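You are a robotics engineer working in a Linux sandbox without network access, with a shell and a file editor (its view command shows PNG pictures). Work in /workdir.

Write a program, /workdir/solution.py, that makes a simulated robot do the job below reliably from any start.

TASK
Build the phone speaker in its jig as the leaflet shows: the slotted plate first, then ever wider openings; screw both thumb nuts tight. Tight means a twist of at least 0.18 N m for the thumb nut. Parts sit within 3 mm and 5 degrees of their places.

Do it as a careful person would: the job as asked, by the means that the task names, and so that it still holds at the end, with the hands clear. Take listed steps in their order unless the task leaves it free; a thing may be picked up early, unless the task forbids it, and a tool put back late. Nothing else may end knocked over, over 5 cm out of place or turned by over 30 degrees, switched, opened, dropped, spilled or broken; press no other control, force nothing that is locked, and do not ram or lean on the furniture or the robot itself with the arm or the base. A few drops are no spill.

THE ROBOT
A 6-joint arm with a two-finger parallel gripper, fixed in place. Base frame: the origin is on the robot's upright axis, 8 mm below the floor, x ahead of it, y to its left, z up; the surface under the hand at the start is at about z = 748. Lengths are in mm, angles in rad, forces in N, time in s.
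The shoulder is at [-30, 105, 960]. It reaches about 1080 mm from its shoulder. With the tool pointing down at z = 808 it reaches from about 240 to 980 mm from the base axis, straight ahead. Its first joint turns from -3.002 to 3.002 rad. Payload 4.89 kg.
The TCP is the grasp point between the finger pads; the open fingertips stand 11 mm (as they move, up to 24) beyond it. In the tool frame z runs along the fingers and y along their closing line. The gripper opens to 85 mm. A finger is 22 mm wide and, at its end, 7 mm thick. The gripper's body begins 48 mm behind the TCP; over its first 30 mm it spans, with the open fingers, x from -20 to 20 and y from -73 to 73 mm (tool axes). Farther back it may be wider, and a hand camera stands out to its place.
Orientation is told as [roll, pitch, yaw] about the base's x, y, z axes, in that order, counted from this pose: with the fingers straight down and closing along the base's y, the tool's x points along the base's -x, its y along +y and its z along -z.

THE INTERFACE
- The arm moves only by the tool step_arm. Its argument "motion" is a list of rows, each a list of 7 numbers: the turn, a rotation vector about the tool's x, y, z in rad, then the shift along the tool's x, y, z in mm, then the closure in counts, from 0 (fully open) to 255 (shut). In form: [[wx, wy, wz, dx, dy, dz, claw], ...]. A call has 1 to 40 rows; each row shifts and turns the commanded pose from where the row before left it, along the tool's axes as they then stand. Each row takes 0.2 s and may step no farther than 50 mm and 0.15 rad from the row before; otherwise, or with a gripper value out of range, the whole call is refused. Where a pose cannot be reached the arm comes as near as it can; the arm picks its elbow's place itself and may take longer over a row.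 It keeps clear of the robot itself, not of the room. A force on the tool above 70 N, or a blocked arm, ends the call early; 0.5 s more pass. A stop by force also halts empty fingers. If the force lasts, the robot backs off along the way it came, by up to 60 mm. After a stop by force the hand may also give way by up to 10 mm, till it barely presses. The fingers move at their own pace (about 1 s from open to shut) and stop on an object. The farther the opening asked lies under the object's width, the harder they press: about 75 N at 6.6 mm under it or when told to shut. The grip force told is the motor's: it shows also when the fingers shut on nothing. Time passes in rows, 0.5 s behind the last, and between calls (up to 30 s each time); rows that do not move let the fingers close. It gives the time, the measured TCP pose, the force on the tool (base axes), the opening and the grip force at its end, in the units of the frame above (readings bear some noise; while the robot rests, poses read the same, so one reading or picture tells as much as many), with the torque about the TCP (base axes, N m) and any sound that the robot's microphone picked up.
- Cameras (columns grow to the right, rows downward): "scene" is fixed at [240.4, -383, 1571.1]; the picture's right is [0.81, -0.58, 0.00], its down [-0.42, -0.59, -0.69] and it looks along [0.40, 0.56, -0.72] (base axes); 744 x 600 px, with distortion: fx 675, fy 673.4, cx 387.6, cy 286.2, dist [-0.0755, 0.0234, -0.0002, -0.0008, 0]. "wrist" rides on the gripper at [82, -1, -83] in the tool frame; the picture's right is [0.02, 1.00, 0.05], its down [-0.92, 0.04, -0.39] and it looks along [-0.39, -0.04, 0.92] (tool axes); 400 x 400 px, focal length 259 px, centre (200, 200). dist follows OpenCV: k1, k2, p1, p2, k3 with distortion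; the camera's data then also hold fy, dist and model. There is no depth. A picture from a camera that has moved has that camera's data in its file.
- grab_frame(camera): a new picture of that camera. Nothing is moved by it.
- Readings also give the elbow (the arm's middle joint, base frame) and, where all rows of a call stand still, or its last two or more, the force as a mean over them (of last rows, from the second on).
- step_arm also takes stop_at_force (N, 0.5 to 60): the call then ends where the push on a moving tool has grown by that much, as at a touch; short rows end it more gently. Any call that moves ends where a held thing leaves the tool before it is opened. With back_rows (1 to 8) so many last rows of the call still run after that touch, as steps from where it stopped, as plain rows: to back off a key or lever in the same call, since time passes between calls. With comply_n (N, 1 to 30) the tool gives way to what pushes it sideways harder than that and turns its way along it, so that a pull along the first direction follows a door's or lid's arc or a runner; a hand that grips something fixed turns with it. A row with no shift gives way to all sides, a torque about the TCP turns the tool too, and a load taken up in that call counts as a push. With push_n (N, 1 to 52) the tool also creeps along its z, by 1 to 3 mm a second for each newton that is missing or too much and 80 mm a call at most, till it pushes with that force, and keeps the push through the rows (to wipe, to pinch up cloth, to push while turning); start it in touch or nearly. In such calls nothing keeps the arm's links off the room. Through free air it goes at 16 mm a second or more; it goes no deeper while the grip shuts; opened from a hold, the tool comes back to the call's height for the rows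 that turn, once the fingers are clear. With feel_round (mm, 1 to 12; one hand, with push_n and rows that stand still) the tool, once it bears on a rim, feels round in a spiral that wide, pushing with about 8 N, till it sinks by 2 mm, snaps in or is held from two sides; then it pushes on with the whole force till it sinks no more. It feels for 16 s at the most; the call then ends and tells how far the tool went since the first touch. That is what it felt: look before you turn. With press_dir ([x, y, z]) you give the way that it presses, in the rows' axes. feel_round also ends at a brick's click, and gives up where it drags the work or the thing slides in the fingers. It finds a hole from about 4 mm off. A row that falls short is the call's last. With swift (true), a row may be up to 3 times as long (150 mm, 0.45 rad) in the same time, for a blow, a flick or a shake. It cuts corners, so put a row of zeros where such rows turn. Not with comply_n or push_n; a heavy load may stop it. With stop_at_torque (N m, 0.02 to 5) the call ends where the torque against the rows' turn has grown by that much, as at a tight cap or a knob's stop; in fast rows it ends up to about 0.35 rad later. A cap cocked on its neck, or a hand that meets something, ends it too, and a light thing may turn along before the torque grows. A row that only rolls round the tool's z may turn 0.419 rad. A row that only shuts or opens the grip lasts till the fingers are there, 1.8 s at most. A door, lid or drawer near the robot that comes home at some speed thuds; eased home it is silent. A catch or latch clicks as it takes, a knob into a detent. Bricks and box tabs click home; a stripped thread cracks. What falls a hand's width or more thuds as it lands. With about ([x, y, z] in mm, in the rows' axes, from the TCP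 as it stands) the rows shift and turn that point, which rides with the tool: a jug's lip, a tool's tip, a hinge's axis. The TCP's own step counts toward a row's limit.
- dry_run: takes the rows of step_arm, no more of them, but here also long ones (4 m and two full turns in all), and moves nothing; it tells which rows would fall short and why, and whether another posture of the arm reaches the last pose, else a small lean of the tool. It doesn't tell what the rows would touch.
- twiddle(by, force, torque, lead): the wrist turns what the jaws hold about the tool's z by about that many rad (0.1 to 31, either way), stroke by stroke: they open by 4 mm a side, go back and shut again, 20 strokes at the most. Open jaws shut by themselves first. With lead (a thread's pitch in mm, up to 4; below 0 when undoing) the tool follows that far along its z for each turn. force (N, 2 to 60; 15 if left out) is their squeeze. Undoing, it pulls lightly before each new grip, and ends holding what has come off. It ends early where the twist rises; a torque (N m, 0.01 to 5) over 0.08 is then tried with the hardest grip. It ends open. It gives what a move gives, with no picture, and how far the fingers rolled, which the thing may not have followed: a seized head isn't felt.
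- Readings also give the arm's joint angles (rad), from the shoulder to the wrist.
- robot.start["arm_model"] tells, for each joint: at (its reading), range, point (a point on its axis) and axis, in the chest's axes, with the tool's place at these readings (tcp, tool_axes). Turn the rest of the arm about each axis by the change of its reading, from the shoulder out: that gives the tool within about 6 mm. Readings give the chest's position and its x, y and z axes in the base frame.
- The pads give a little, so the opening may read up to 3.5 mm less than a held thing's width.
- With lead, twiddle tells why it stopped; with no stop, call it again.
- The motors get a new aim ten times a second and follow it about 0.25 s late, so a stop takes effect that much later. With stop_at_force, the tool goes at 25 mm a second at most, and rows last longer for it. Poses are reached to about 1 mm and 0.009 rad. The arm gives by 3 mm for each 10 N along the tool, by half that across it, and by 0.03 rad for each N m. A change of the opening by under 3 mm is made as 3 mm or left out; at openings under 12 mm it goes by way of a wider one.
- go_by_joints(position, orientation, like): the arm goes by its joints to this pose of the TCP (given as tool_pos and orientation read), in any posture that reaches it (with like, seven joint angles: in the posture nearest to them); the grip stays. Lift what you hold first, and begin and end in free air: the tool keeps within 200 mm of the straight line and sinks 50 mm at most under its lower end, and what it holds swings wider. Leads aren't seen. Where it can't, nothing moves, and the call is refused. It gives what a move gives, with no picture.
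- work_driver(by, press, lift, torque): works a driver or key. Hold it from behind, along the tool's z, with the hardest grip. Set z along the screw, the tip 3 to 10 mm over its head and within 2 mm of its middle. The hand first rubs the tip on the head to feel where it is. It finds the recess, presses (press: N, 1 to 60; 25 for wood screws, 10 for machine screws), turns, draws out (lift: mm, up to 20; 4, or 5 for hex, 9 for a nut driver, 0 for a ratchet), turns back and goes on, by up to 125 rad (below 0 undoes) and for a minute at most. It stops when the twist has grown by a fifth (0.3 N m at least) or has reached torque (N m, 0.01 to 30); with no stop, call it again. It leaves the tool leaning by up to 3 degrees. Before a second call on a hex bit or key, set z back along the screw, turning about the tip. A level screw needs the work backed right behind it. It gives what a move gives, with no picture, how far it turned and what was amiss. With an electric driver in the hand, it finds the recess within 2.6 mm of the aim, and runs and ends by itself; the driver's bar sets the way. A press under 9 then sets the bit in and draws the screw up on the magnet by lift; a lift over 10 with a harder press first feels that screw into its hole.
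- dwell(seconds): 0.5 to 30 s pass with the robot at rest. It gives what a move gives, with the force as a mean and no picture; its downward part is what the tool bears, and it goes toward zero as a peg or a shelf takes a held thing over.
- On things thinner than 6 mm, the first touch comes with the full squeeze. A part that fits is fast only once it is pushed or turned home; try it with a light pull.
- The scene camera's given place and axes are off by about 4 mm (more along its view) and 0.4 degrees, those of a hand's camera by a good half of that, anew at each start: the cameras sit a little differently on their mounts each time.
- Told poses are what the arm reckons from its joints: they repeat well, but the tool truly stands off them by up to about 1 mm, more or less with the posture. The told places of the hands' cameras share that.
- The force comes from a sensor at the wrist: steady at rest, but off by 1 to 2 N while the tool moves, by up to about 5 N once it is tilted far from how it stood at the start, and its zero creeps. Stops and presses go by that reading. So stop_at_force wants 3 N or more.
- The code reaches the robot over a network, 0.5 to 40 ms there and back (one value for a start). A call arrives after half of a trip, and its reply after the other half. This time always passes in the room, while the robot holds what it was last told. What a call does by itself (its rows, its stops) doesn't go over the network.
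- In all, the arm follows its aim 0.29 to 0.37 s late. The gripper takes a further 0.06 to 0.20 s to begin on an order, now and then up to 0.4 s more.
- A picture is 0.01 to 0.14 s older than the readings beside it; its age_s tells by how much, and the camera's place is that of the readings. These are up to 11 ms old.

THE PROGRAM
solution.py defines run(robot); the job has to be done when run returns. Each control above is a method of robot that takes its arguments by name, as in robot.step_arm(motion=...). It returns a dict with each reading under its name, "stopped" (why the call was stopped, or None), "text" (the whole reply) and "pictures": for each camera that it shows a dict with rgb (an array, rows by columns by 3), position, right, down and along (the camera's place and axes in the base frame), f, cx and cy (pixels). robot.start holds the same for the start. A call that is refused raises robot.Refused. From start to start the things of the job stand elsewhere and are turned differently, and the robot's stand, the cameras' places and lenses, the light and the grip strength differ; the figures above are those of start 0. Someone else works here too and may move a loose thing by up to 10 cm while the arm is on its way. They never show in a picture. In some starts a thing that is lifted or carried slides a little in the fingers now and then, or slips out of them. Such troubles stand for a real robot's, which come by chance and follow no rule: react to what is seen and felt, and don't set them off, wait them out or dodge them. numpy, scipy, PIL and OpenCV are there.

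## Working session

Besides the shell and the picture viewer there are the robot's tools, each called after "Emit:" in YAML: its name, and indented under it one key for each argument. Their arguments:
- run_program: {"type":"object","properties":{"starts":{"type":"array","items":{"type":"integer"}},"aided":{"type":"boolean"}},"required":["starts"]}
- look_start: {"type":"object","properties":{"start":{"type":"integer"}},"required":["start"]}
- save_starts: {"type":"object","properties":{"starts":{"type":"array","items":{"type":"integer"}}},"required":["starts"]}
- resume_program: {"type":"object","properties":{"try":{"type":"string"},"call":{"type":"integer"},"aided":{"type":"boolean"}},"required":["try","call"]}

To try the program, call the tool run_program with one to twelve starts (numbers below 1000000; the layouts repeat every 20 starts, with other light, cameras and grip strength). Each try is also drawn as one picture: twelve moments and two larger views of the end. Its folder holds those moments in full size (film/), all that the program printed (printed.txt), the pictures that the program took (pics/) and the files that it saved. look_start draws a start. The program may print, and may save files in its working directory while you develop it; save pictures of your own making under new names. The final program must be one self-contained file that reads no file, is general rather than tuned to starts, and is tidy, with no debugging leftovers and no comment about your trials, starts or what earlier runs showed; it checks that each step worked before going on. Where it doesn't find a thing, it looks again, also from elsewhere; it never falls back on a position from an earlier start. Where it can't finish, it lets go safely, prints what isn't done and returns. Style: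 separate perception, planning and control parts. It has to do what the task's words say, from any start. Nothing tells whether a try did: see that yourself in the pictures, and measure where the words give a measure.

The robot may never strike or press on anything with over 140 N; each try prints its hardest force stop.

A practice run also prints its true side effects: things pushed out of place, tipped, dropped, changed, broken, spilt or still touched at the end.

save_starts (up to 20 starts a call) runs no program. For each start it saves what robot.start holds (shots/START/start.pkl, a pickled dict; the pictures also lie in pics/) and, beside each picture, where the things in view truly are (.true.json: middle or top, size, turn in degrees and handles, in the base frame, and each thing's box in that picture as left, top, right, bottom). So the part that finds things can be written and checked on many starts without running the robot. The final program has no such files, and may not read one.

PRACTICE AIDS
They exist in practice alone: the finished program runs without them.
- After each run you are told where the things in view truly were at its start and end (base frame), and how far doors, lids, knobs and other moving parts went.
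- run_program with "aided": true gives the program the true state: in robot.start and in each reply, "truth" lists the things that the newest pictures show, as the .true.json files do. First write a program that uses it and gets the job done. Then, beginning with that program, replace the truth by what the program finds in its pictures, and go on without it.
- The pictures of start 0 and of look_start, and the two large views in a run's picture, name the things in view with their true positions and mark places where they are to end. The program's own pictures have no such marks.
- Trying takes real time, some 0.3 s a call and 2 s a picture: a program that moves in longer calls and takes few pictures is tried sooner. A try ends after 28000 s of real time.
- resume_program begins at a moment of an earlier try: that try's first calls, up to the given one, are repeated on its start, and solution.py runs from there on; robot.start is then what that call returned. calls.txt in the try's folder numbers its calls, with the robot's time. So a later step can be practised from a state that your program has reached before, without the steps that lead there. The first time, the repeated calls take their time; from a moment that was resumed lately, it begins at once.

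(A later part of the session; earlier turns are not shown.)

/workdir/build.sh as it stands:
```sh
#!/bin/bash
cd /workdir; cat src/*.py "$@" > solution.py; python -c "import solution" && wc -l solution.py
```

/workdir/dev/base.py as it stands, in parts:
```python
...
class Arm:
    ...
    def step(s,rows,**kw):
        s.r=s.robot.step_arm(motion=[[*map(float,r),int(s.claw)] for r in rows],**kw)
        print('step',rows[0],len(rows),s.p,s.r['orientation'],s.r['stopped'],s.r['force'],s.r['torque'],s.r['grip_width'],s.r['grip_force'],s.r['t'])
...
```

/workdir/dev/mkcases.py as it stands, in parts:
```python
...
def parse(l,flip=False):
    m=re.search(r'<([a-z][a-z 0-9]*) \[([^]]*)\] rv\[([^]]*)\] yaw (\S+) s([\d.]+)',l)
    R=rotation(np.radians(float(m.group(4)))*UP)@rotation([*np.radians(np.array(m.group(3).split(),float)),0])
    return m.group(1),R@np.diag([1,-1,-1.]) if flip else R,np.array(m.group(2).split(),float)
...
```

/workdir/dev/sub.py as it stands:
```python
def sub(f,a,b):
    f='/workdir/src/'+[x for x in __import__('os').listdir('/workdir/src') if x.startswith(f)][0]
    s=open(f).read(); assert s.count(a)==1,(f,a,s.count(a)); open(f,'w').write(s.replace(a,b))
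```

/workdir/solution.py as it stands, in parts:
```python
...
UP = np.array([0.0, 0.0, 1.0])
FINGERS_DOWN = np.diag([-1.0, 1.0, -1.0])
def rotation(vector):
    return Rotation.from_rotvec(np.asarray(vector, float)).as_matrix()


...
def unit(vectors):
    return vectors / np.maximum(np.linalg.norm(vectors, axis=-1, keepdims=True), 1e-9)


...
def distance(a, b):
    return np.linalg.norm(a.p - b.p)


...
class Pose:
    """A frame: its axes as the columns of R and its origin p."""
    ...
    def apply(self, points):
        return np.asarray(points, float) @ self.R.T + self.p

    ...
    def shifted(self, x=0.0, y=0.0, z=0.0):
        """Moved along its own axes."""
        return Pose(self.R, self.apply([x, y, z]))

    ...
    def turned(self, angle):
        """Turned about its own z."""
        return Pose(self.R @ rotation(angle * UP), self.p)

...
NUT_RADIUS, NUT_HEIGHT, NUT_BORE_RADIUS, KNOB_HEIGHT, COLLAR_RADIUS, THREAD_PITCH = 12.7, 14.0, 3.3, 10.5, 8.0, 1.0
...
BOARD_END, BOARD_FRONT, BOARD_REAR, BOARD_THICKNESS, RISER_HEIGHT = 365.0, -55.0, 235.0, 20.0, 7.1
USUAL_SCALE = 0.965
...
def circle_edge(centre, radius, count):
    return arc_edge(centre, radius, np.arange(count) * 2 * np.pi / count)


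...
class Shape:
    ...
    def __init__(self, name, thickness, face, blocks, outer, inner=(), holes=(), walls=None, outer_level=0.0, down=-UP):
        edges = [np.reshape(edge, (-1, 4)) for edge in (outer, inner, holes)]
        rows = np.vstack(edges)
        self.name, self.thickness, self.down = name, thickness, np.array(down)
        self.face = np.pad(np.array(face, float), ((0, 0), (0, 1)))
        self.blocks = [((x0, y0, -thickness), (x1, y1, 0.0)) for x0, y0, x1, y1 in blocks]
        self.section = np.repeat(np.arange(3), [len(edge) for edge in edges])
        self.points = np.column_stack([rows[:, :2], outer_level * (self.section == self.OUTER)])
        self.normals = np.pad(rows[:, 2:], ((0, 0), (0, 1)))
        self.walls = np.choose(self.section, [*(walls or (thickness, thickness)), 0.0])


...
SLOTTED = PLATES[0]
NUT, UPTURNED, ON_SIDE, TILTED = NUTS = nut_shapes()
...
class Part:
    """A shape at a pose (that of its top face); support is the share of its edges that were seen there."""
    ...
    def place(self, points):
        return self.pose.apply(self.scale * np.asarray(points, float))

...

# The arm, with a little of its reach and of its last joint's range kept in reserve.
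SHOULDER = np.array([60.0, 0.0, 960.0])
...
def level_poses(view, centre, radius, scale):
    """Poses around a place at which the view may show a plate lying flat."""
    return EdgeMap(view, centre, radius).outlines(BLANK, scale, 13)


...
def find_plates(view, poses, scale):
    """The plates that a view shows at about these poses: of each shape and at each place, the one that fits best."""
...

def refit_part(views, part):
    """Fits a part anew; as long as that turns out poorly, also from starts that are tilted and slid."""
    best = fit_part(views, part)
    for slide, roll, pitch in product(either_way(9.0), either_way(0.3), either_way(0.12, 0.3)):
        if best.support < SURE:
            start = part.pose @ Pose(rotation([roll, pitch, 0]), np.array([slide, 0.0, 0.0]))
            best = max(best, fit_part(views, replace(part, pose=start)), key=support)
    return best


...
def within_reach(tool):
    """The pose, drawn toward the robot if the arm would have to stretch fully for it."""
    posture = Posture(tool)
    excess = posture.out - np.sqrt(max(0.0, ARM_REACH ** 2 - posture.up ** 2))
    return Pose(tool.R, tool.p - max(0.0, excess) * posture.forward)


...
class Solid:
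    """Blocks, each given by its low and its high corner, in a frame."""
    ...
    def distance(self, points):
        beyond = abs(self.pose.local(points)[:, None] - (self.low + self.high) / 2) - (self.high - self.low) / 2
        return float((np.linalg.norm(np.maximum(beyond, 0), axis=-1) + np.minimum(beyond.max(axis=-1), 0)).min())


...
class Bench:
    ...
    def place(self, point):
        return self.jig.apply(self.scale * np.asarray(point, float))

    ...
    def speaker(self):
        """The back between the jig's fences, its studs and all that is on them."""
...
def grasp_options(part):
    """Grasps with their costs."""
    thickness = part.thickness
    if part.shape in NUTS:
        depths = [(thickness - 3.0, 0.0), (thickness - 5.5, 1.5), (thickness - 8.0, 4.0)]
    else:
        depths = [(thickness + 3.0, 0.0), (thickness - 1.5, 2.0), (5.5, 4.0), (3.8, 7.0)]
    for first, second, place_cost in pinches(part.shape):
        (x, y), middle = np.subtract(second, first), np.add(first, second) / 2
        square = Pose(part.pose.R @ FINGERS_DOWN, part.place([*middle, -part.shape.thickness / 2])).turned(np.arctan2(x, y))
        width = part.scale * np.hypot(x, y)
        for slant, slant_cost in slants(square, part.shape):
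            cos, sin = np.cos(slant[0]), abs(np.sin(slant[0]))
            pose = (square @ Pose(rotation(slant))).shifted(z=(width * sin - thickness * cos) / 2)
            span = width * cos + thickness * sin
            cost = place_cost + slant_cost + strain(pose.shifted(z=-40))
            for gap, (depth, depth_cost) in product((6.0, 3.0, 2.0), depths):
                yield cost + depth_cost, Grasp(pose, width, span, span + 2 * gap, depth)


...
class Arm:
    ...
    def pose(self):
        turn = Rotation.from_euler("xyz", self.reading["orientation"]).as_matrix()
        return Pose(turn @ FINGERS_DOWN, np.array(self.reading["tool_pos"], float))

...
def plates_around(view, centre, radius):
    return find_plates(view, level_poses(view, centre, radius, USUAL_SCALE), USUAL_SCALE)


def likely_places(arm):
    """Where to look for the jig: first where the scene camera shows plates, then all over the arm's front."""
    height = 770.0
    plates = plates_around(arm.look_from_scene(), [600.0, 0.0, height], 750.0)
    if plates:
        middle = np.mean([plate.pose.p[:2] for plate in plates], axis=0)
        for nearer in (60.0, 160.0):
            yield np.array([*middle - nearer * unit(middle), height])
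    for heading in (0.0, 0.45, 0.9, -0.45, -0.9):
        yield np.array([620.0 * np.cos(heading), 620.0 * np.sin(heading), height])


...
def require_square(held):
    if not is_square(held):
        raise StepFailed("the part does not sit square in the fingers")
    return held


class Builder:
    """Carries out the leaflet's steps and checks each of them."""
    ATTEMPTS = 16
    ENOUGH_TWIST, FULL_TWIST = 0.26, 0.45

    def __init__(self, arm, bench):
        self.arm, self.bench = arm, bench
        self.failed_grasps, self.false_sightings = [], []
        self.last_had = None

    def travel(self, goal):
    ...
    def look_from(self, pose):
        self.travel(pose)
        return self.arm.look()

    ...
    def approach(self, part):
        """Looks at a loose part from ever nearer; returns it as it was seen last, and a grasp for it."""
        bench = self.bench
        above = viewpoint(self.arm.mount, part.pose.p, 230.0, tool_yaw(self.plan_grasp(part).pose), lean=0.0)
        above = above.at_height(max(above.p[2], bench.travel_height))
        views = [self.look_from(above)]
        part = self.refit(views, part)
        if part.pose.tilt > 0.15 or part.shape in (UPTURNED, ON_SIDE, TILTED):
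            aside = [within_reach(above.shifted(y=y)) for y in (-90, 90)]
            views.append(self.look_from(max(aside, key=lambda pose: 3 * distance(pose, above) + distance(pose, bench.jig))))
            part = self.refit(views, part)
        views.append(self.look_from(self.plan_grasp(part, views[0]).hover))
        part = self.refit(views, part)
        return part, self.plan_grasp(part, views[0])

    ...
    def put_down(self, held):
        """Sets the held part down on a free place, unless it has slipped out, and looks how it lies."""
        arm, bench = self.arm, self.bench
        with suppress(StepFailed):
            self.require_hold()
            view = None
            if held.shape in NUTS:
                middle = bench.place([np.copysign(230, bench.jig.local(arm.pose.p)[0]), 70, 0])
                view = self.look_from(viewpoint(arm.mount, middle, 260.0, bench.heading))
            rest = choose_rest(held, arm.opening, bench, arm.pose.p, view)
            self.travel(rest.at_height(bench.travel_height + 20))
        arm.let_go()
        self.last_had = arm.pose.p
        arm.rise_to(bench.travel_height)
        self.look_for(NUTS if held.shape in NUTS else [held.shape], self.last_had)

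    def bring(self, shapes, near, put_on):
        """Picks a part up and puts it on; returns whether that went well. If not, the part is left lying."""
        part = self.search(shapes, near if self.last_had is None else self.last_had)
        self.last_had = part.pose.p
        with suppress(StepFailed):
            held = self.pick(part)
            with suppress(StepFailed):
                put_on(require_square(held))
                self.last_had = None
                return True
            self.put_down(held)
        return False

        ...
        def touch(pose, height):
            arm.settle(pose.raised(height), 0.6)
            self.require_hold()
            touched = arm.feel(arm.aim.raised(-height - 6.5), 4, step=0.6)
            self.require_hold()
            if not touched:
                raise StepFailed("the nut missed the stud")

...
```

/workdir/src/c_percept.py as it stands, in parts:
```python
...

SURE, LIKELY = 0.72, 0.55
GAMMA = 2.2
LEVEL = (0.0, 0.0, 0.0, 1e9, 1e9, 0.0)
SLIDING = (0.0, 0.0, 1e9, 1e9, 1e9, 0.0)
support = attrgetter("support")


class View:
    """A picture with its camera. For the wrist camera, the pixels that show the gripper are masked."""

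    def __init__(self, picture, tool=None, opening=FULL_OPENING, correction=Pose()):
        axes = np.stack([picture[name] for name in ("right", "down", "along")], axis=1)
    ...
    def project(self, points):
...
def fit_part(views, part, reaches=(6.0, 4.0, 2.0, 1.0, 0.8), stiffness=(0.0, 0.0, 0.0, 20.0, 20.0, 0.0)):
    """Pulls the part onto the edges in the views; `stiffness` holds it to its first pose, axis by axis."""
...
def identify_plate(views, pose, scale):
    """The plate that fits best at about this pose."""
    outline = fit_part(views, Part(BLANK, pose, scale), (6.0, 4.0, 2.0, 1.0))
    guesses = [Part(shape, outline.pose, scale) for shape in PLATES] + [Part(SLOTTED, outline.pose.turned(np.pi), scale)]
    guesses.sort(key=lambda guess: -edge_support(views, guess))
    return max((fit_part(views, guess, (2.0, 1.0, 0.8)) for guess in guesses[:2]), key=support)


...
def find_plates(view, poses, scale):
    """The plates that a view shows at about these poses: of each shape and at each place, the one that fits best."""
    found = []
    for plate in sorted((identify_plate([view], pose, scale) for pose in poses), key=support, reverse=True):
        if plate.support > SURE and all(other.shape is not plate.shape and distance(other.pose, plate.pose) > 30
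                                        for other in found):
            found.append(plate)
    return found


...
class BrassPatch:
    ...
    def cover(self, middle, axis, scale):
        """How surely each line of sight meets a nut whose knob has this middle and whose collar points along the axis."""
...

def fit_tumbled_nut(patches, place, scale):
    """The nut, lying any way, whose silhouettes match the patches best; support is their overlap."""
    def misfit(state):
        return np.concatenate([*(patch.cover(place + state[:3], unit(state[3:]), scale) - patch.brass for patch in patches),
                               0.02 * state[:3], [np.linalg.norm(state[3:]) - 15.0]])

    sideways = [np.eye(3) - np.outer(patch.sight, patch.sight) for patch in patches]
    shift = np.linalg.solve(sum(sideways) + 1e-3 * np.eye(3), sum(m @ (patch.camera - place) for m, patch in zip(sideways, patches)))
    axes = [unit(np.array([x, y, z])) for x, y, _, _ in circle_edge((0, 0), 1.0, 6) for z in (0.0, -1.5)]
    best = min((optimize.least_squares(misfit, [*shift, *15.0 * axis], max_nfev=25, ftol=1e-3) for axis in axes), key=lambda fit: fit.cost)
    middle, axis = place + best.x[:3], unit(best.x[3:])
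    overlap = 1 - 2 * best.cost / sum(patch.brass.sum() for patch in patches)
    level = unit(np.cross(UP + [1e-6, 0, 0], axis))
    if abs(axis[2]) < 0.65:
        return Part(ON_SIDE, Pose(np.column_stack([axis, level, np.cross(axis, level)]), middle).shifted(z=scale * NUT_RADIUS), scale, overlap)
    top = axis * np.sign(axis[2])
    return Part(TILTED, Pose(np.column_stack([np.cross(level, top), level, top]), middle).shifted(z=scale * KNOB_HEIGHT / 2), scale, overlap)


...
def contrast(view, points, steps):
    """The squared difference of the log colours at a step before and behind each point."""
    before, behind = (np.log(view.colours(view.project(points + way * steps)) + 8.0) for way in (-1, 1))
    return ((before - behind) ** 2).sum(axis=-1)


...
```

```bash
cd /workdir && ./build.sh && python - <<'EOF'
import ast,re,collections
s=open('solution.py').read(); t=ast.parse(s)
uses=collections.Counter()
for n in ast.walk(t):
    if isinstance(n,ast.Name) and isinstance(n.ctx,ast.Load): uses[n.id]+=1
    if isinstance(n,ast.Attribute) and isinstance(n.ctx,ast.Load): uses[n.attr]+=1
defs=set()
for n in ast.walk(t):
    if isinstance(n,(ast.FunctionDef,ast.ClassDef)): defs.add(n.name)
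    if isinstance(n,ast.Name) and isinstance(n.ctx,ast.Store): defs.add(n.id)
    if isinstance(n,ast.Attribute) and isinstance(n.ctx,ast.Store): defs.add(n.attr)
    if isinstance(n,ast.alias): defs.add(n.asname or n.name)
print('unused',[d for d in defs if not uses[d]])
for f in ast.walk(t):
    if isinstance(f,ast.FunctionDef):
        loads={n.id for n in ast.walk(f) if isinstance(n,ast.Name) and isinstance(n.ctx,ast.Load)}
        st={n.id for n in ast.walk(f) if isinstance(n,ast.Name) and isinstance(n.ctx,ast.Store)}|{a.arg for a in f.args.args}
        u=st-loads-{'_','self'}
        if u: print(f.name,u)
EOF
grep -n '.\{121,\}' src/*.py
```

```text
1766 solution.py
unused ['run', 'HOLES', '__matmul__', '__init__', '_']
src/b_models.py:146:    links = [(x, y, z) for x in (-18, 18) for y, z in ((inner + 2, tip - 38), (inner + 28, tip - 38), (8, -66), (75, -66))]
src/c_percept.py:152:    wall = ((view.project(points - part.scale * part.shape.walls[index, None] * part.pose.R[:, 2]) - pixels) * normals).sum(axis=1)
src/c_percept.py:265:    guesses = [Part(shape, outline.pose, scale) for shape in PLATES] + [Part(SLOTTED, outline.pose.turned(np.pi), scale)]
src/c_percept.py:300:        _, vectors, places, _ = cv2.solvePnPGeneric(rim, sight[:, :2] / sight[:, 2:], np.eye(3), None, flags=cv2.SOLVEPNP_IPPE)
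src/c_percept.py:359:        """How surely each line of sight meets a nut whose knob has this middle and whose collar points along the axis."""
src/c_percept.py:371:        return np.concatenate([*(patch.cover(place + state[:3], unit(state[3:]), scale) - patch.brass for patch in patches),
src/c_percept.py:375:    shift = np.linalg.solve(sum(sideways) + 1e-3 * np.eye(3), sum(m @ (patch.camera - place) for m, patch in zip(sideways, patches)))
src/c_percept.py:377:    best = min((optimize.least_squares(misfit, [*shift, *15.0 * axis], max_nfev=25, ftol=1e-3) for axis in axes), key=lambda fit: fit.cost)
src/c_percept.py:382:        return Part(ON_SIDE, Pose(np.column_stack([axis, level, np.cross(axis, level)]), middle).shifted(z=scale * NUT_RADIUS), scale, overlap)
src/c_percept.py:384:    return Part(TILTED, Pose(np.column_stack([np.cross(level, top), level, top]), middle).shifted(z=scale * KNOB_HEIGHT / 2), scale, overlap)
src/c_percept.py:388:    """The nut, lying on either face, that fits best at about this place. Its size tells its distance poorly, so each floor is tried."""
src/c_percept.py:475:        across, along = (contrast(view, centres + scale * radius * ring, 0.3 * way) for way in (ring, np.cross(UP, ring)))
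src/d_plan.py:197:        foot = Pose(self.jig.R @ rotation([-0.45, 0, 0]), self.place([0, BOARD_REAR + 3, -BACK.thickness - BOARD_THICKNESS]))
src/d_plan.py:254:        found = [((x, side * rail), (x, side * b), 3 + abs(x) / 15) for x in shifts if abs(x) + 15 < end for side in (-1, 1)]
src/d_plan.py:281:        square = Pose(part.pose.R @ FINGERS_DOWN, part.place([*middle, -part.shape.thickness / 2])).turned(np.arctan2(x, y))
src/d_plan.py:300:        between = grasp.pose.apply(list(product((-11, 0, 11), np.linspace(-0.5, 0.5, 12) * grasp.opening, [grasp.depth])))
src/f_task.py:139:            plate = max(plate, *(identify_plate(views, start.pose, bench.scale) for start in (part, plate)), key=support)
src/f_task.py:162:            views.append(self.look_from(max(aside, key=lambda pose: 3 * distance(pose, above) + distance(pose, bench.jig))))
src/f_task.py:290:            if plate.support > LIKELY and np.linalg.norm(offset.p) < 4.0 and np.all(abs(offset.R[2, :2]) < [0.035, 0.12]):
src/f_task.py:333:        """Sets the nut on its stud and gives it a first turn; it has caught if it then stands deeper than on the stud's end."""
```

```bash
cd /workdir && python - <<'EOF'
exec(open('dev/sub.py').read())
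sub('b','''    links = [(x, y, z) for x in (-18, 18) for y, z in ((inner + 2, tip - 38), (inner + 28, tip - 38), (8, -66), (75, -66))]''',
'''    links = [(x, y, z) for x in (-18, 18)
             for y, z in ((inner + 2, tip - 38), (inner + 28, tip - 38), (8, -66), (75, -66))]''')
sub('b','np.repeat(np.arange(3), [len(edge) for edge in edges])','np.repeat([self.OUTER, self.INNER, self.HOLES], [len(edge) for edge in edges])')
sub('c','''    wall = ((view.project(points - part.scale * part.shape.walls[index, None] * part.pose.R[:, 2]) - pixels) * normals).sum(axis=1)
''','''    feet = points - part.scale * part.shape.walls[index, None] * part.pose.R[:, 2]
    wall = ((view.project(feet) - pixels) * normals).sum(axis=1)
''')
sub('c','''    outline = fit_part(views, Part(BLANK, pose, scale), (6.0, 4.0, 2.0, 1.0))
    guesses = [Part(shape, outline.pose, scale) for shape in PLATES] + [Part(SLOTTED, outline.pose.turned(np.pi), scale)]
''','''    outline = fit_part(views, Part(BLANK, pose, scale), (6.0, 4.0, 2.0, 1.0)).pose
    guesses = [Part(shape, outline, scale) for shape in PLATES] + [Part(SLOTTED, outline.turned(np.pi), scale)]
''')
sub('c','''        _, vectors, places, _ = cv2.solvePnPGeneric(rim, sight[:, :2] / sight[:, 2:], np.eye(3), None, flags=cv2.SOLVEPNP_IPPE)
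''','''        _, vectors, places, _ = cv2.solvePnPGeneric(rim, sight[:, :2] / sight[:, 2:], np.eye(3), None,
                                                    flags=cv2.SOLVEPNP_IPPE)
''')
sub('c','How surely each line of sight meets a nut whose knob has this middle and whose collar points along the axis.','How surely each line of sight meets a nut with its knob at `middle` and its collar along `axis`.')
s=open('src/c_percept.py').read()
i=s.index('def fit_tumbled_nut'); j=s.index('    found = []\n    for floor, shape')
s=s[:i]+'''def tumbled_nut(middle, axis, scale, overlap):
    """The nut with its knob at `middle` and its collar along `axis`."""
    level = unit(np.cross(UP + [1e-6, 0, 0], axis))
    if abs(axis[2]) < 0.65:
        shape, axes, rise = ON_SIDE, [axis, level, np.cross(axis, level)], NUT_RADIUS
    else:
        top = axis * np.sign(axis[2])
        shape, axes, rise = TILTED, [np.cross(level, top), level, top], KNOB_HEIGHT / 2
    return Part(shape, Pose(np.column_stack(axes), middle).shifted(z=scale * rise), scale, overlap)


def fit_tumbled_nut(patches, place, scale):
    """The nut, lying any way, whose silhouettes match the patches best; support is their overlap."""
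    def misfit(state):
        errors = [patch.cover(place + state[:3], unit(state[3:]), scale) - patch.brass for patch in patches]
        return np.concatenate([*errors, 0.02 * state[:3], [np.linalg.norm(state[3:]) - 15.0]])

    sideways = [np.eye(3) - np.outer(patch.sight, patch.sight) for patch in patches]
    pull = sum(projection @ (patch.camera - place) for projection, patch in zip(sideways, patches))
    shift = np.linalg.solve(sum(sideways) + 1e-3 * np.eye(3), pull)
    axes = [unit(np.array([x, y, z])) for x, y, _, _ in circle_edge((0, 0), 1.0, 6) for z in (0.0, -1.5)]
    fits = [optimize.least_squares(misfit, [*shift, *15.0 * axis], max_nfev=25, ftol=1e-3) for axis in axes]
    best = min(fits, key=attrgetter("cost"))
    overlap = 1 - 2 * best.cost / sum(patch.brass.sum() for patch in patches)
    return tumbled_nut(place + best.x[:3], unit(best.x[3:]), scale, overlap)


def fit_flat_nut(views, place, scale, floors):
    """The nut, lying on either face and on any of these floors, that fits best at about this place."""
'''+s[j:]
open('src/c_percept.py','w').write(s)
sub('c','''        across, along = (contrast(view, centres + scale * radius * ring, 0.3 * way) for way in (ring, np.cross(UP, ring)))
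''','''        rims = centres + scale * radius * ring
        across, along = contrast(view, rims, 0.3 * ring), contrast(view, rims, 0.3 * np.cross(UP, ring))
''')
sub('c','''SURE, LIKELY = 0.72, 0.55
GAMMA = 2.2
LEVEL = (0.0, 0.0, 0.0, 1e9, 1e9, 0.0)
SLIDING = (0.0, 0.0, 1e9, 1e9, 1e9, 0.0)
support = attrgetter("support")
''','''GAMMA = 2.2

# The shares of a part's edges that the pictures have to bear out.
SURE, LIKELY = 0.72, 0.55
support = attrgetter("support")

# Stiffnesses for a fit, along and about x, y and z: the part stays level, or also keeps its height.
LEVEL = (0.0, 0.0, 0.0, 1e9, 1e9, 0.0)
SLIDING = (0.0, 0.0, 1e9, 1e9, 1e9, 0.0)
''')
sub('d','''        foot = Pose(self.jig.R @ rotation([-0.45, 0, 0]), self.place([0, BOARD_REAR + 3, -BACK.thickness - BOARD_THICKNESS]))
        return [*map(Solid.of, self.loose), *self.speaker(), Solid(foot, [((-280, 0, 0), (280, 150, 320))], self.scale)]
''','''        foot = self.place([0, BOARD_REAR + 3, -BACK.thickness - BOARD_THICKNESS])
        leaflet = Solid(Pose(self.jig.R @ rotation([-0.45, 0, 0]), foot), [((-280, 0, 0), (280, 150, 320))], self.scale)
        return [*map(Solid.of, self.loose), *self.speaker(), leaflet]
''')
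sub('d','''3 + abs(x) / 15) for x in shifts if abs(x) + 15 < end for side in (-1, 1)]''','''3 + abs(x) / 15)
                 for x in shifts if abs(x) + 15 < end for side in (-1, 1)]''')
sub('d','''        (x, y), middle = np.subtract(second, first), np.add(first, second) / 2
        square = Pose(part.pose.R @ FINGERS_DOWN, part.place([*middle, -part.shape.thickness / 2])).turned(np.arctan2(x, y))
''','''        x, y = np.subtract(second, first)
        middle = part.place([*np.add(first, second) / 2, -part.shape.thickness / 2])
        square = Pose(part.pose.R @ FINGERS_DOWN, middle).turned(np.arctan2(x, y))
''')
sub('f','''            plate = max(plate, *(identify_plate(views, start.pose, bench.scale) for start in (part, plate)), key=support)
''','''            rivals = [identify_plate(views, start.pose, bench.scale) for start in (part, plate)]
            plate = max(plate, *rivals, key=support)
''')
sub('f','''            aside = [within_reach(above.shifted(y=y)) for y in (-90, 90)]
            views.append(self.look_from(max(aside, key=lambda pose: 3 * distance(pose, above) + distance(pose, bench.jig))))
''','''            aside = max((within_reach(above.shifted(y=y)) for y in (-90, 90)),
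                        key=lambda pose: 3 * distance(pose, above) + distance(pose, bench.jig))
            views.append(self.look_from(aside))
''')
sub('f','''            if plate.support > LIKELY and np.linalg.norm(offset.p) < 4.0 and np.all(abs(offset.R[2, :2]) < [0.035, 0.12]):
''','''            level = np.all(abs(offset.R[2, :2]) < [0.035, 0.12])
            if plate.support > LIKELY and np.linalg.norm(offset.p) < 4.0 and level:
''')
sub('f','''        """Sets the nut on its stud and gives it a first turn; it has caught if it then stands deeper than on the stud's end."""
''','''        """Sets the nut on its stud and gives it a first turn.

        The thread has caught if the nut then stands deeper than it does, off centre, on the stud's end.
        """
''')
sub('f','''                put_on(require_square(held))
                self.last_had = None
''','''                put_on(require_square(held))
''')
sub('f','''            with suppress(StepFailed):
                step()
''','''            with suppress(StepFailed):
                step()
                self.last_had = None
''')
sub('f','''    """Carries out the leaflet's steps and checks each of them."""
''','''    """Carries out the leaflet's steps and checks each of them. `last_had` is where to look first for a lost part."""
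''')
EOF
./build.sh; grep -n '.\{121,\}' src/*.py; python -c "import solution"; grep -n -i "start[0-9]\|trial\|truth\|debug\|open(" solution.py; sed -n '/^def plates_around/,+2p' solution.py; grep -n "^# [A-Z][a-z]*$" solution.py; python dev/resurvey.py src runs/032_start13[67]
```

```text
1791 solution.py
src/d_plan.py:303:        between = grasp.pose.apply(list(product((-11, 0, 11), np.linspace(-0.5, 0.5, 12) * grasp.opening, [grasp.depth])))
def plates_around(view, centre, radius):
    return find_plates(view, level_poses(view, centre, radius, USUAL_SCALE), USUAL_SCALE)

19:# Models
262:# Perception
779:# Planning
1129:# Control
032_start136 8 10 10 10 dL 0.00 dz -2.8 djig 0.00 dparts 0.0 corr [0. 0. 0.] smin 0.98 [] [13, 13]
032_start137 8 10 10 10 dL 0.00 dz 2.8 djig 0.00 dparts 0.0 corr [0. 0. 0.] smin 0.97 [] [14, 14]
```

```bash
cd /workdir && python - <<'EOF'
exec(open('dev/sub.py').read())
f='''def plates_around(view, centre, radius):
    return find_plates(view, level_poses(view, centre, radius, USUAL_SCALE), USUAL_SCALE)


'''
sub('f',f,'')
sub('c','def refit_part(',f.replace('radius):\n','radius):\n    """The plates that lie flat around a place, taken to be of the usual size."""\n')+'def refit_part(')
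sub('d','''        between = grasp.pose.apply(list(product((-11, 0, 11), np.linspace(-0.5, 0.5, 12) * grasp.opening, [grasp.depth])))
''','''        closing_line = np.linspace(-0.5, 0.5, 12) * grasp.opening
        between = grasp.pose.apply(list(product((-11, 0, 11), closing_line, [grasp.depth])))
''')
sub('f','''    height = 770.0
''','''    height = ROUGH_TABLE_HEIGHT + BOARD_THICKNESS
''')
sub('b','''# The arm, with a little''','''# This only aims the first look; the true heights are taken by eye and by touch.
ROUGH_TABLE_HEIGHT = 750.0

# The arm, with a little''')
EOF
./build.sh; grep -n '.\{121,\}' src/*.py; python -c "import solution"; rm -rf bak/src_035; cp -r src bak/src_035; md5sum solution.py
```

```text
1796 solution.py
e8655ca741c3242d66d1ce28a8c1629d  solution.py
```

Emit:
run_program:
  starts: [146,147,148,149,150,151,152,153,154,155]

```text
start 146: the program ran to its end; ended at 869 s after 545 calls; force stops 0; side effects: none; picture: runs/035_start146/film.png
truly, at the start (base frame, mm): phone slot plate middle [664.0, 194.0, 765.0], turned 72.0 degrees; horn plate middle [554.0, 224.0, 763.0], turned -95.0 degrees; horn plate middle [716.0, -213.0, 763.0], turned -113.0 degrees; horn plate middle [733.0, -34.0, 763.0], turned 98.0 degrees; horn plate middle [749.0, 192.0, 763.0], turned -96.0 degrees; horn plate middle [642.0, -10.0, 763.0], turned 87.0 degrees; horn plate middle [609.0, -189.0, 763.0], turned -102.0 degrees; thumb nut middle [593.0, 332.0, 759.0], turned -86.0 degrees; speaker back middle [541.0, 11.0, 798.0], turned -96.0 degrees; grey project board middle [629.0, 2.0, 746.0], turned -96.0 degrees
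truly, at the end (base frame, mm): phone slot plate middle [541.0, 11.0, 769.0], turned -97.0 degrees; horn plate middle [541.0, 11.0, 780.0], turned -97.0 degrees; horn plate middle [540.0, 11.0, 788.0], turned -96.0 degrees; horn plate middle [541.0, 11.0, 797.0], turned 84.0 degrees; horn plate middle [540.0, 11.0, 806.0], turned 84.0 degrees; horn plate middle [541.0, 11.0, 815.0], turned -96.0 degrees; horn plate middle [541.0, 11.0, 824.0], turned 84.0 degrees; horn plate middle [541.0, 11.0, 832.0], turned -96.0 degrees; thumb nut middle [548.0, 76.0, 844.0], turned -81.0 degrees; thumb nut middle [533.0, -55.0, 844.0], turned -149.0 degrees; speaker back middle [541.0, 11.0, 798.0], turned -96.0 degrees; grey project board middle [629.0, 2.0, 746.0], turned -96.0 degrees; speaker leaflet middle [883.0, -51.0, 865.0], turned -97.0 degrees
The speaker is built and both thumb nuts are tight.

start 147: the program ran to its end; ended at 778 s after 553 calls; force stops 0; side effects: none; picture: runs/035_start147/film.png
truly, at the start (base frame, mm): phone slot plate middle [633.0, -108.0, 776.0], turned 96.0 degrees; horn plate middle [560.0, 288.0, 774.0], turned 102.0 degrees; horn plate middle [829.0, -82.0, 774.0], turned 100.0 degrees; horn plate middle [777.0, 132.0, 774.0], turned 99.0 degrees; horn plate middle [641.0, 300.0, 774.0], turned -78.0 degrees; horn plate middle [750.0, 327.0, 774.0], turned -78.0 degrees; horn plate middle [737.0, -93.0, 774.0], turned -78.0 degrees; horn plate middle [703.0, 109.0, 774.0], turned -78.0 degrees; thumb nut middle [586.0, 438.0, 770.0], turned 86.0 degrees; thumb nut middle [695.0, -240.0, 770.0], turned -67.0 degrees; speaker back middle [603.0, 88.0, 810.0], turned -78.0 degrees
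truly, at the end (base frame, mm): phone slot plate middle [603.0, 89.0, 780.0], turned -79.0 degrees; horn plate middle [603.0, 88.0, 791.0], turned 101.0 degrees; horn plate middle [603.0, 88.0, 800.0], turned 101.0 degrees; horn plate middle [603.0, 89.0, 809.0], turned 101.0 degrees; horn plate middle [603.0, 89.0, 817.0], turned -79.0 degrees; horn plate middle [604.0, 88.0, 826.0], turned -79.0 degrees; horn plate middle [603.0, 88.0, 835.0], turned -79.0 degrees; horn plate middle [603.0, 89.0, 844.0], turned -79.0 degrees; thumb nut middle [590.0, 154.0, 856.0], turned -87.0 degrees; thumb nut middle [616.0, 23.0, 856.0], turned 178.0 degrees; speaker back middle [603.0, 88.0, 810.0], turned -79.0 degrees; grey project board middle [691.0, 106.0, 757.0], turned -78.0 degrees; speaker leaflet middle [934.0, 192.0, 876.0], turned -77.0 degrees
The speaker is built and both thumb nuts are tight.

start 148: the program ran to its end; ended at 924 s after 606 calls; force stops 0; side effects: none; picture: runs/035_start148/film.png
truly, at the start (base frame, mm): phone slot plate middle [648.0, -85.0, 781.0], turned -73.0 degrees; horn plate middle [830.0, 115.0, 780.0], turned -97.0 degrees; horn plate middle [827.0, 314.0, 780.0], turned -100.0 degrees; horn plate middle [762.0, -114.0, 780.0], turned -94.0 degrees; horn plate middle [861.0, -78.0, 780.0], turned -98.0 degrees; horn plate middle [621.0, 301.0, 780.0], turned -57.0 degrees; horn plate middle [717.0, 307.0, 780.0], turned 111.0 degrees; horn plate middle [747.0, 98.0, 780.0], turned -86.0 degrees; thumb nut middle [692.0, 417.0, 775.0], turned -65.0 degrees; thumb nut middle [698.0, -212.0, 775.0], turned -105.0 degrees
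truly, at the end (base frame, mm): phone slot plate middle [648.0, 92.0, 786.0], turned -87.0 degrees; horn plate middle [648.0, 92.0, 796.0], turned -87.0 degrees; horn plate middle [648.0, 92.0, 804.0], turned -87.0 degrees; horn plate middle [648.0, 92.0, 813.0], turned -87.0 degrees; horn plate middle [648.0, 92.0, 822.0], turned -87.0 degrees; horn plate middle [648.0, 92.0, 831.0], turned -87.0 degrees; horn plate middle [648.0, 92.0, 839.0], turned 93.0 degrees; horn plate middle [649.0, 91.0, 848.0], turned -87.0 degrees; thumb nut middle [651.0, 26.0, 859.0], turned -97.0 degrees; thumb nut middle [644.0, 157.0, 859.0], turned -56.0 degrees; speaker back middle [648.0, 92.0, 815.0], turned -87.0 degrees; grey project board middle [736.0, 97.0, 763.0], turned -86.0 degrees; speaker leaflet middle [980.0, 112.0, 882.0], turned -86.0 degrees
The speaker is built and both thumb nuts are tight.

start 149: the program ran to its end; ended at 681 s after 408 calls; force stops 0; side effects: none; picture: runs/035_start149/film.png
truly, at the start (base frame, mm): phone slot plate middle [611.0, -5.0, 764.0], turned -79.0 degrees; horn plate middle [708.0, 22.0, 763.0], turned -61.0 degrees; horn plate middle [508.0, 388.0, 763.0], turned -91.0 degrees; horn plate middle [703.0, 419.0, 763.0], turned 78.0 degrees; horn plate middle [589.0, 408.0, 763.0], turned -87.0 degrees; horn plate middle [795.0, 64.0, 763.0], turned -73.0 degrees; horn plate middle [754.0, 247.0, 763.0], turned 84.0 degrees; horn plate middle [652.0, 226.0, 763.0], turned 93.0 degrees; thumb nut middle [521.0, 526.0, 759.0], turned -128.0 degrees; thumb nut middle [700.0, -75.0, 759.0], turned -102.0 degrees; speaker back middle [569.0, 195.0, 796.0], turned -76.0 degrees; grey project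 board middle [651.0, 215.0, 747.0], turned -76.0 degrees
truly, at the end (base frame, mm): phone slot plate middle [569.0, 194.0, 769.0], turned -76.0 degrees; horn plate middle [570.0, 194.0, 779.0], turned -76.0 degrees; horn plate middle [569.0, 194.0, 787.0], turned -76.0 degrees; horn plate middle [569.0, 195.0, 795.0], turned 103.0 degrees; horn plate middle [569.0, 194.0, 804.0], turned -76.0 degrees; horn plate middle [569.0, 194.0, 812.0], turned -76.0 degrees; horn plate middle [569.0, 195.0, 820.0], turned 104.0 degrees; horn plate middle [569.0, 195.0, 829.0], turned 104.0 degrees; thumb nut middle [554.0, 255.0, 839.0], turned -45.0 degrees; thumb nut middle [584.0, 134.0, 839.0], turned -30.0 degrees; speaker back middle [569.0, 195.0, 796.0], turned -76.0 degrees; grey project board middle [651.0, 215.0, 747.0], turned -76.0 degrees; speaker leaflet middle [901.0, 296.0, 866.0], turned -77.0 degrees
The speaker is built and both thumb nuts are tight.

start 150: the program ran to its end; ended at 883 s after 562 calls; force stops 0; side effects: none; picture: runs/035_start150/film.png
truly, at the start (base frame, mm): phone slot plate middle [792.0, -123.0, 768.0], turned 119.0 degrees; horn plate middle [620.0, 211.0, 767.0], turned 100.0 degrees; horn plate middle [663.0, 44.0, 767.0], turned 101.0 degrees; horn plate middle [521.0, 215.0, 767.0], turned 94.0 degrees; horn plate middle [595.0, -178.0, 767.0], turned 73.0 degrees; horn plate middle [707.0, 248.0, 767.0], turned -79.0 degrees; horn plate middle [694.0, -145.0, 767.0], turned -79.0 degrees; horn plate middle [732.0, 57.0, 767.0], turned -80.0 degrees; thumb nut middle [537.0, 315.0, 763.0], turned 110.0 degrees; thumb nut middle [662.0, -283.0, 763.0], turned 89.0 degrees; speaker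 back middle [570.0, 25.0, 800.0], turned -79.0 degrees; grey project board middle [652.0, 42.0, 751.0], turned -79.0 degrees
truly, at the end (base frame, mm): phone slot plate middle [569.0, 24.0, 773.0], turned -79.0 degrees; horn plate middle [569.0, 25.0, 782.0], turned 101.0 degrees; horn plate middle [570.0, 25.0, 791.0], turned 101.0 degrees; horn plate middle [570.0, 25.0, 799.0], turned 100.0 degrees; horn plate middle [570.0, 25.0, 807.0], turned 101.0 degrees; horn plate middle [570.0, 25.0, 816.0], turned -79.0 degrees; horn plate middle [570.0, 25.0, 824.0], turned -79.0 degrees; horn plate middle [570.0, 25.0, 832.0], turned -79.0 degrees; thumb nut middle [558.0, 86.0, 843.0], turned -67.0 degrees; thumb nut middle [581.0, -37.0, 843.0], turned -84.0 degrees; speaker back middle [570.0, 25.0, 800.0], turned -79.0 degrees; grey project board middle [652.0, 41.0, 751.0], turned -79.0 degrees; speaker leaflet middle [913.0, 75.0, 871.0], turned -80.0 degrees
The speaker is built and both thumb nuts are tight.

start 151: the program ran to its end; ended at 628 s after 395 calls; force stops 0; side effects: none; picture: runs/035_start151/film.png
truly, at the start (base frame, mm): phone slot plate middle [644.0, 265.0, 768.0], turned -87.0 degrees; horn plate middle [658.0, -128.0, 767.0], turned -98.0 degrees; horn plate middle [661.0, 76.0, 767.0], turned -73.0 degrees; horn plate middle [570.0, -93.0, 767.0], turned -101.0 degrees; horn plate middle [744.0, 81.0, 767.0], turned 93.0 degrees; horn plate middle [734.0, 270.0, 767.0], turned -87.0 degrees; horn plate middle [750.0, -119.0, 767.0], turned 75.0 degrees; horn plate middle [564.0, 256.0, 767.0], turned -81.0 degrees; thumb nut middle [580.0, 379.0, 763.0], turned -125.0 degrees; thumb nut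 middle [614.0, -232.0, 763.0], turned 48.0 degrees; speaker back middle [567.0, 71.0, 800.0], turned -87.0 degrees; grey project board middle [650.0, 76.0, 751.0], turned -87.0 degrees; speaker leaflet middle [906.0, 71.0, 871.0], turned -87.0 degrees
truly, at the end (base frame, mm): phone slot plate middle [566.0, 72.0, 773.0], turned -88.0 degrees; horn plate middle [567.0, 72.0, 783.0], turned -88.0 degrees; horn plate middle [567.0, 72.0, 791.0], turned -87.0 degrees; horn plate middle [567.0, 72.0, 799.0], turned -87.0 degrees; horn plate middle [567.0, 71.0, 808.0], turned 93.0 degrees; horn plate middle [567.0, 71.0, 816.0], turned -88.0 degrees; horn plate middle [567.0, 72.0, 824.0], turned 92.0 degrees; horn plate middle [567.0, 71.0, 832.0], turned -87.0 degrees; thumb nut middle [564.0, 133.0, 843.0], turned -34.0 degrees; thumb nut middle [570.0, 10.0, 843.0], turned 171.0 degrees; speaker back middle [567.0, 72.0, 800.0], turned -87.0 degrees; grey project board middle [650.0, 76.0, 751.0], turned -87.0 degrees; speaker leaflet middle [906.0, 71.0, 871.0], turned -87.0 degrees
The speaker is built and both thumb nuts are tight.

start 152: the program ran to its end; ended at 820 s after 542 calls; force stops 0; side effects: none; picture: runs/035_start152/film.png
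truly, at the start (base frame, mm): phone slot plate middle [771.0, 40.0, 778.0], turned -91.0 degrees; horn plate middle [696.0, -342.0, 776.0], turned 88.0 degrees; horn plate middle [599.0, 95.0, 776.0], turned 66.0 degrees; horn plate middle [746.0, -154.0, 776.0], turned 87.0 degrees; horn plate middle [530.0, -288.0, 776.0], turned -111.0 degrees; horn plate middle [670.0, 78.0, 776.0], turned -111.0 degrees; horn plate middle [613.0, -325.0, 776.0], turned -91.0 degrees; horn plate middle [640.0, -115.0, 776.0], turned -108.0 degrees; thumb nut middle [646.0, 215.0, 772.0], turned 81.0 degrees; thumb nut middle [525.0, -439.0, 772.0], turned -84.0 degrees; speaker back middle [554.0, -97.0, 811.0], turned -101.0 degrees; grey project board middle [641.0, -114.0, 759.0], turned -101.0 degrees; speaker leaflet middle [881.0, -159.0, 878.0], turned -101.0 degrees
truly, at the end (base frame, mm): phone slot plate middle [554.0, -97.0, 782.0], turned -101.0 degrees; horn plate middle [554.0, -97.0, 793.0], turned 79.0 degrees; horn plate middle [555.0, -97.0, 801.0], turned 79.0 degrees; horn plate middle [555.0, -96.0, 810.0], turned 79.0 degrees; horn plate middle [554.0, -97.0, 819.0], turned -101.0 degrees; horn plate middle [554.0, -97.0, 828.0], turned -101.0 degrees; horn plate middle [555.0, -96.0, 836.0], turned 79.0 degrees; horn plate middle [555.0, -96.0, 845.0], turned -101.0 degrees; thumb nut middle [567.0, -32.0, 856.0], turned 75.0 degrees; thumb nut middle [541.0, -161.0, 856.0], turned -112.0 degrees; speaker back middle [554.0, -97.0, 811.0], turned -101.0 degrees; grey project board middle [641.0, -114.0, 759.0], turned -101.0 degrees; speaker leaflet middle [881.0, -159.0, 878.0], turned -101.0 degrees
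The speaker is built and both thumb nuts are tight.

start 153: the program ran to its end; ended at 756 s after 493 calls; force stops 0; side effects: none; picture: runs/035_start153/film.png
truly, at the start (base frame, mm): phone slot plate middle [855.0, 161.0, 764.0], turned -87.0 degrees; horn plate middle [800.0, -240.0, 762.0], turned 80.0 degrees; horn plate middle [644.0, 165.0, 762.0], turned 70.0 degrees; horn plate middle [827.0, -40.0, 762.0], turned 70.0 degrees; horn plate middle [734.0, -4.0, 762.0], turned 93.0 degrees; horn plate middle [756.0, 165.0, 762.0], turned 88.0 degrees; horn plate middle [689.0, -233.0, 762.0], turned 66.0 degrees; horn plate middle [592.0, -191.0, 761.0], turned 88.0 degrees; thumb nut middle [736.0, 271.0, 758.0], turned 72.0 degrees; thumb nut middle [607.0, -349.0, 758.0], turned -4.0 degrees; speaker back middle [634.0, -16.0, 797.0], turned -99.0 degrees; grey project board middle [720.0, -30.0, 745.0], turned -99.0 degrees
truly, at the end (base frame, mm): phone slot plate middle [634.0, -16.0, 768.0], turned -99.0 degrees; horn plate middle [634.0, -16.0, 778.0], turned 81.0 degrees; horn plate middle [635.0, -16.0, 787.0], turned 80.0 degrees; horn plate middle [634.0, -16.0, 795.0], turned 80.0 degrees; horn plate middle [634.0, -17.0, 804.0], turned 80.0 degrees; horn plate middle [634.0, -16.0, 813.0], turned 80.0 degrees; horn plate middle [634.0, -16.0, 821.0], turned 80.0 degrees; horn plate middle [634.0, -17.0, 830.0], turned 80.0 degrees; thumb nut middle [645.0, 47.0, 841.0], turned -119.0 degrees; thumb nut middle [623.0, -80.0, 841.0], turned 178.0 degrees; speaker back middle [634.0, -16.0, 797.0], turned -99.0 degrees; grey project board middle [720.0, -30.0, 745.0], turned -99.0 degrees; speaker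 leaflet middle [988.0, -33.0, 865.0], turned -99.0 degrees
The speaker is built and both thumb nuts are tight.

start 154: the program ran to its end; ended at 898 s after 585 calls; force stops 0; side effects: none; picture: runs/035_start154/film.png
truly, at the start (base frame, mm): phone slot plate middle [534.0, -289.0, 773.0], turned 77.0 degrees; horn plate middle [720.0, -312.0, 772.0], turned -97.0 degrees; horn plate middle [604.0, 95.0, 772.0], turned -100.0 degrees; horn plate middle [756.0, -112.0, 772.0], turned 81.0 degrees; horn plate middle [710.0, 83.0, 772.0], turned 106.0 degrees; horn plate middle [788.0, 63.0, 772.0], turned -79.0 degrees; horn plate middle [628.0, -312.0, 772.0], turned -100.0 degrees; horn plate middle [669.0, -118.0, 772.0], turned -100.0 degrees; thumb nut middle [694.0, 189.0, 767.0], turned -174.0 degrees; thumb nut middle [539.0, -417.0, 767.0], turned 35.0 degrees; speaker back middle [572.0, -101.0, 806.0], turned -100.0 degrees
truly, at the end (base frame, mm): phone slot plate middle [572.0, -101.0, 778.0], turned -101.0 degrees; horn plate middle [571.0, -101.0, 788.0], turned -101.0 degrees; horn plate middle [572.0, -102.0, 796.0], turned -100.0 degrees; horn plate middle [572.0, -101.0, 805.0], turned 79.0 degrees; horn plate middle [572.0, -101.0, 813.0], turned 80.0 degrees; horn plate middle [572.0, -101.0, 822.0], turned -101.0 degrees; horn plate middle [572.0, -101.0, 831.0], turned -100.0 degrees; horn plate middle [572.0, -101.0, 839.0], turned -100.0 degrees; thumb nut middle [583.0, -38.0, 851.0], turned -48.0 degrees; thumb nut middle [560.0, -165.0, 851.0], turned -172.0 degrees; speaker back middle [572.0, -101.0, 806.0], turned -100.0 degrees; grey project board middle [657.0, -116.0, 755.0], turned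 -100.0 degrees; speaker leaflet middle [925.0, -44.0, 874.0], turned -102.0 degrees
The speaker is built and both thumb nuts are tight.

start 155: the program ran to its end; ended at 650 s after 413 calls; force stops 0; side effects: none; picture: runs/035_start155/film.png
truly, at the start (base frame, mm): phone slot plate middle [740.0, -293.0, 769.0], turned -98.0 degrees; horn plate middle [755.0, 77.0, 768.0], turned 96.0 degrees; horn plate middle [667.0, 90.0, 768.0], turned 87.0 degrees; horn plate middle [861.0, -117.0, 768.0], turned -82.0 degrees; horn plate middle [623.0, -309.0, 768.0], turned 67.0 degrees; horn plate middle [880.0, 85.0, 768.0], turned 71.0 degrees; horn plate middle [832.0, -327.0, 768.0], turned -96.0 degrees; horn plate middle [758.0, -115.0, 768.0], turned -97.0 degrees; thumb nut middle [753.0, 232.0, 763.0], turned -161.0 degrees; thumb nut middle [645.0, -418.0, 763.0], turned 98.0 degrees; speaker back middle [658.0, -103.0, 803.0], turned -97.0 degrees; grey project board middle [746.0, -113.0, 751.0], turned -97.0 degrees
truly, at the end (base frame, mm): phone slot plate middle [658.0, -103.0, 774.0], turned -98.0 degrees; horn plate middle [659.0, -103.0, 784.0], turned 82.0 degrees; horn plate middle [659.0, -103.0, 793.0], turned 83.0 degrees; horn plate middle [658.0, -103.0, 802.0], turned -97.0 degrees; horn plate middle [659.0, -102.0, 811.0], turned 83.0 degrees; horn plate middle [659.0, -103.0, 819.0], turned 83.0 degrees; horn plate middle [658.0, -103.0, 828.0], turned -97.0 degrees; horn plate middle [658.0, -102.0, 837.0], turned -97.0 degrees; thumb nut middle [667.0, -37.0, 848.0], turned 80.0 degrees; thumb nut middle [650.0, -168.0, 848.0], turned 60.0 degrees; speaker back middle [658.0, -102.0, 803.0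], turned -97.0 degrees; grey project board middle [746.0, -113.0, 751.0], turned -97.0 degrees; speaker leaflet middle [999.0, -134.0, 870.0], turned -99.0 degrees
The speaker is built and both thumb nuts are tight.
```

```bash
cd /workdir && md5sum solution.py && wc -l solution.py && ls -d runs/035* && for d in runs/035_start1*; do echo "== $d: calls $(wc -l < $d/calls.txt) grabs $(grep -c grab_frame $d/calls.txt) left $(grep -ci 'left the\|leaves the\|slip' $d/calls.txt) thud $(grep -ci thud $d/calls.txt)"; cat $d/printed.txt; done
```

```text
e8655ca741c3242d66d1ce28a8c1629d  solution.py
1796 solution.py
runs/035_start146
runs/035_start147
runs/035_start148
runs/035_start149
runs/035_start150
runs/035_start151
runs/035_start152
runs/035_start153
runs/035_start154
runs/035_start155
== runs/035_start146: calls 545 grabs 70 left 0 thud 0
The speaker is built and both thumb nuts are tight.
== runs/035_start147: calls 553 grabs 70 left 0 thud 0
The speaker is built and both thumb nuts are tight.
== runs/035_start148: calls 606 grabs 81 left 0 thud 0
The speaker is built and both thumb nuts are tight.
== runs/035_start149: calls 408 grabs 70 left 0 thud 0
The speaker is built and both thumb nuts are tight.
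== runs/035_start150: calls 562 grabs 70 left 0 thud 0
The speaker is built and both thumb nuts are tight.
== runs/035_start151: calls 395 grabs 70 left 0 thud 0
The speaker is built and both thumb nuts are tight.
== runs/035_start152: calls 542 grabs 70 left 0 thud 0
The speaker is built and both thumb nuts are tight.
== runs/035_start153: calls 493 grabs 70 left 0 thud 0
The speaker is built and both thumb nuts are tight.
== runs/035_start154: calls 585 grabs 90 left 0 thud 0
The speaker is built and both thumb nuts are tight.
== runs/035_start155: calls 413 grabs 70 left 0 thud 0
The speaker is built and both thumb nuts are tight.
```

```bash
cd /workdir && ls runs/035_start146 runs/035_start146/film && head -40 runs/035_start146/calls.txt | cut -c1-220
```

```text
runs/035_start146:
calls.txt
film
film.png
pics
printed.txt
solution.py

runs/035_start146/film:
00_0s.png
01_35s.png
02_59s.png
03_101s.png
04_146s.png
05_209s.png
06_263s.png
07_369s.png
08_525s.png
09_688s.png
10_764s.png
11_869s.png
1 0.0 s grab_frame
2 0.1 s grab_frame
3 6.6 s step_arm
4 6.6 s grab_frame
5 15.0 s step_arm
6 15.1 s grab_frame
7 18.4 s step_arm
8 18.4 s grab_frame
9 20.5 s step_arm
10 20.5 s grab_frame
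11 28.8 s step_arm
12 28.9 s grab_frame
13 34.6 s step_arm
14 34.6 s grab_frame
15 36.7 s step_arm
16 38.4 s step_arm
17 41.6 s step_arm
18 42.9 s step_arm
19 44.2 s step_arm
20 47.7 s step_arm
21 47.7 s grab_frame
22 50.8 s step_arm
23 50.8 s grab_frame
24 53.1 s step_arm
25 53.1 s grab_frame
26 54.2 s step_arm
27 56.8 s step_arm
28 57.7 s step_arm
29 59.2 s step_arm
30 65.9 s step_arm
31 65.9 s grab_frame
32 66.9 s step_arm
33 69.8 s step_arm
34 69.8 s grab_frame
35 73.3 s step_arm
36 74.6 s step_arm
37 76.0 s step_arm
38 82.5 s step_arm
39 82.5 s grab_frame
40 83.4 s step_arm
```

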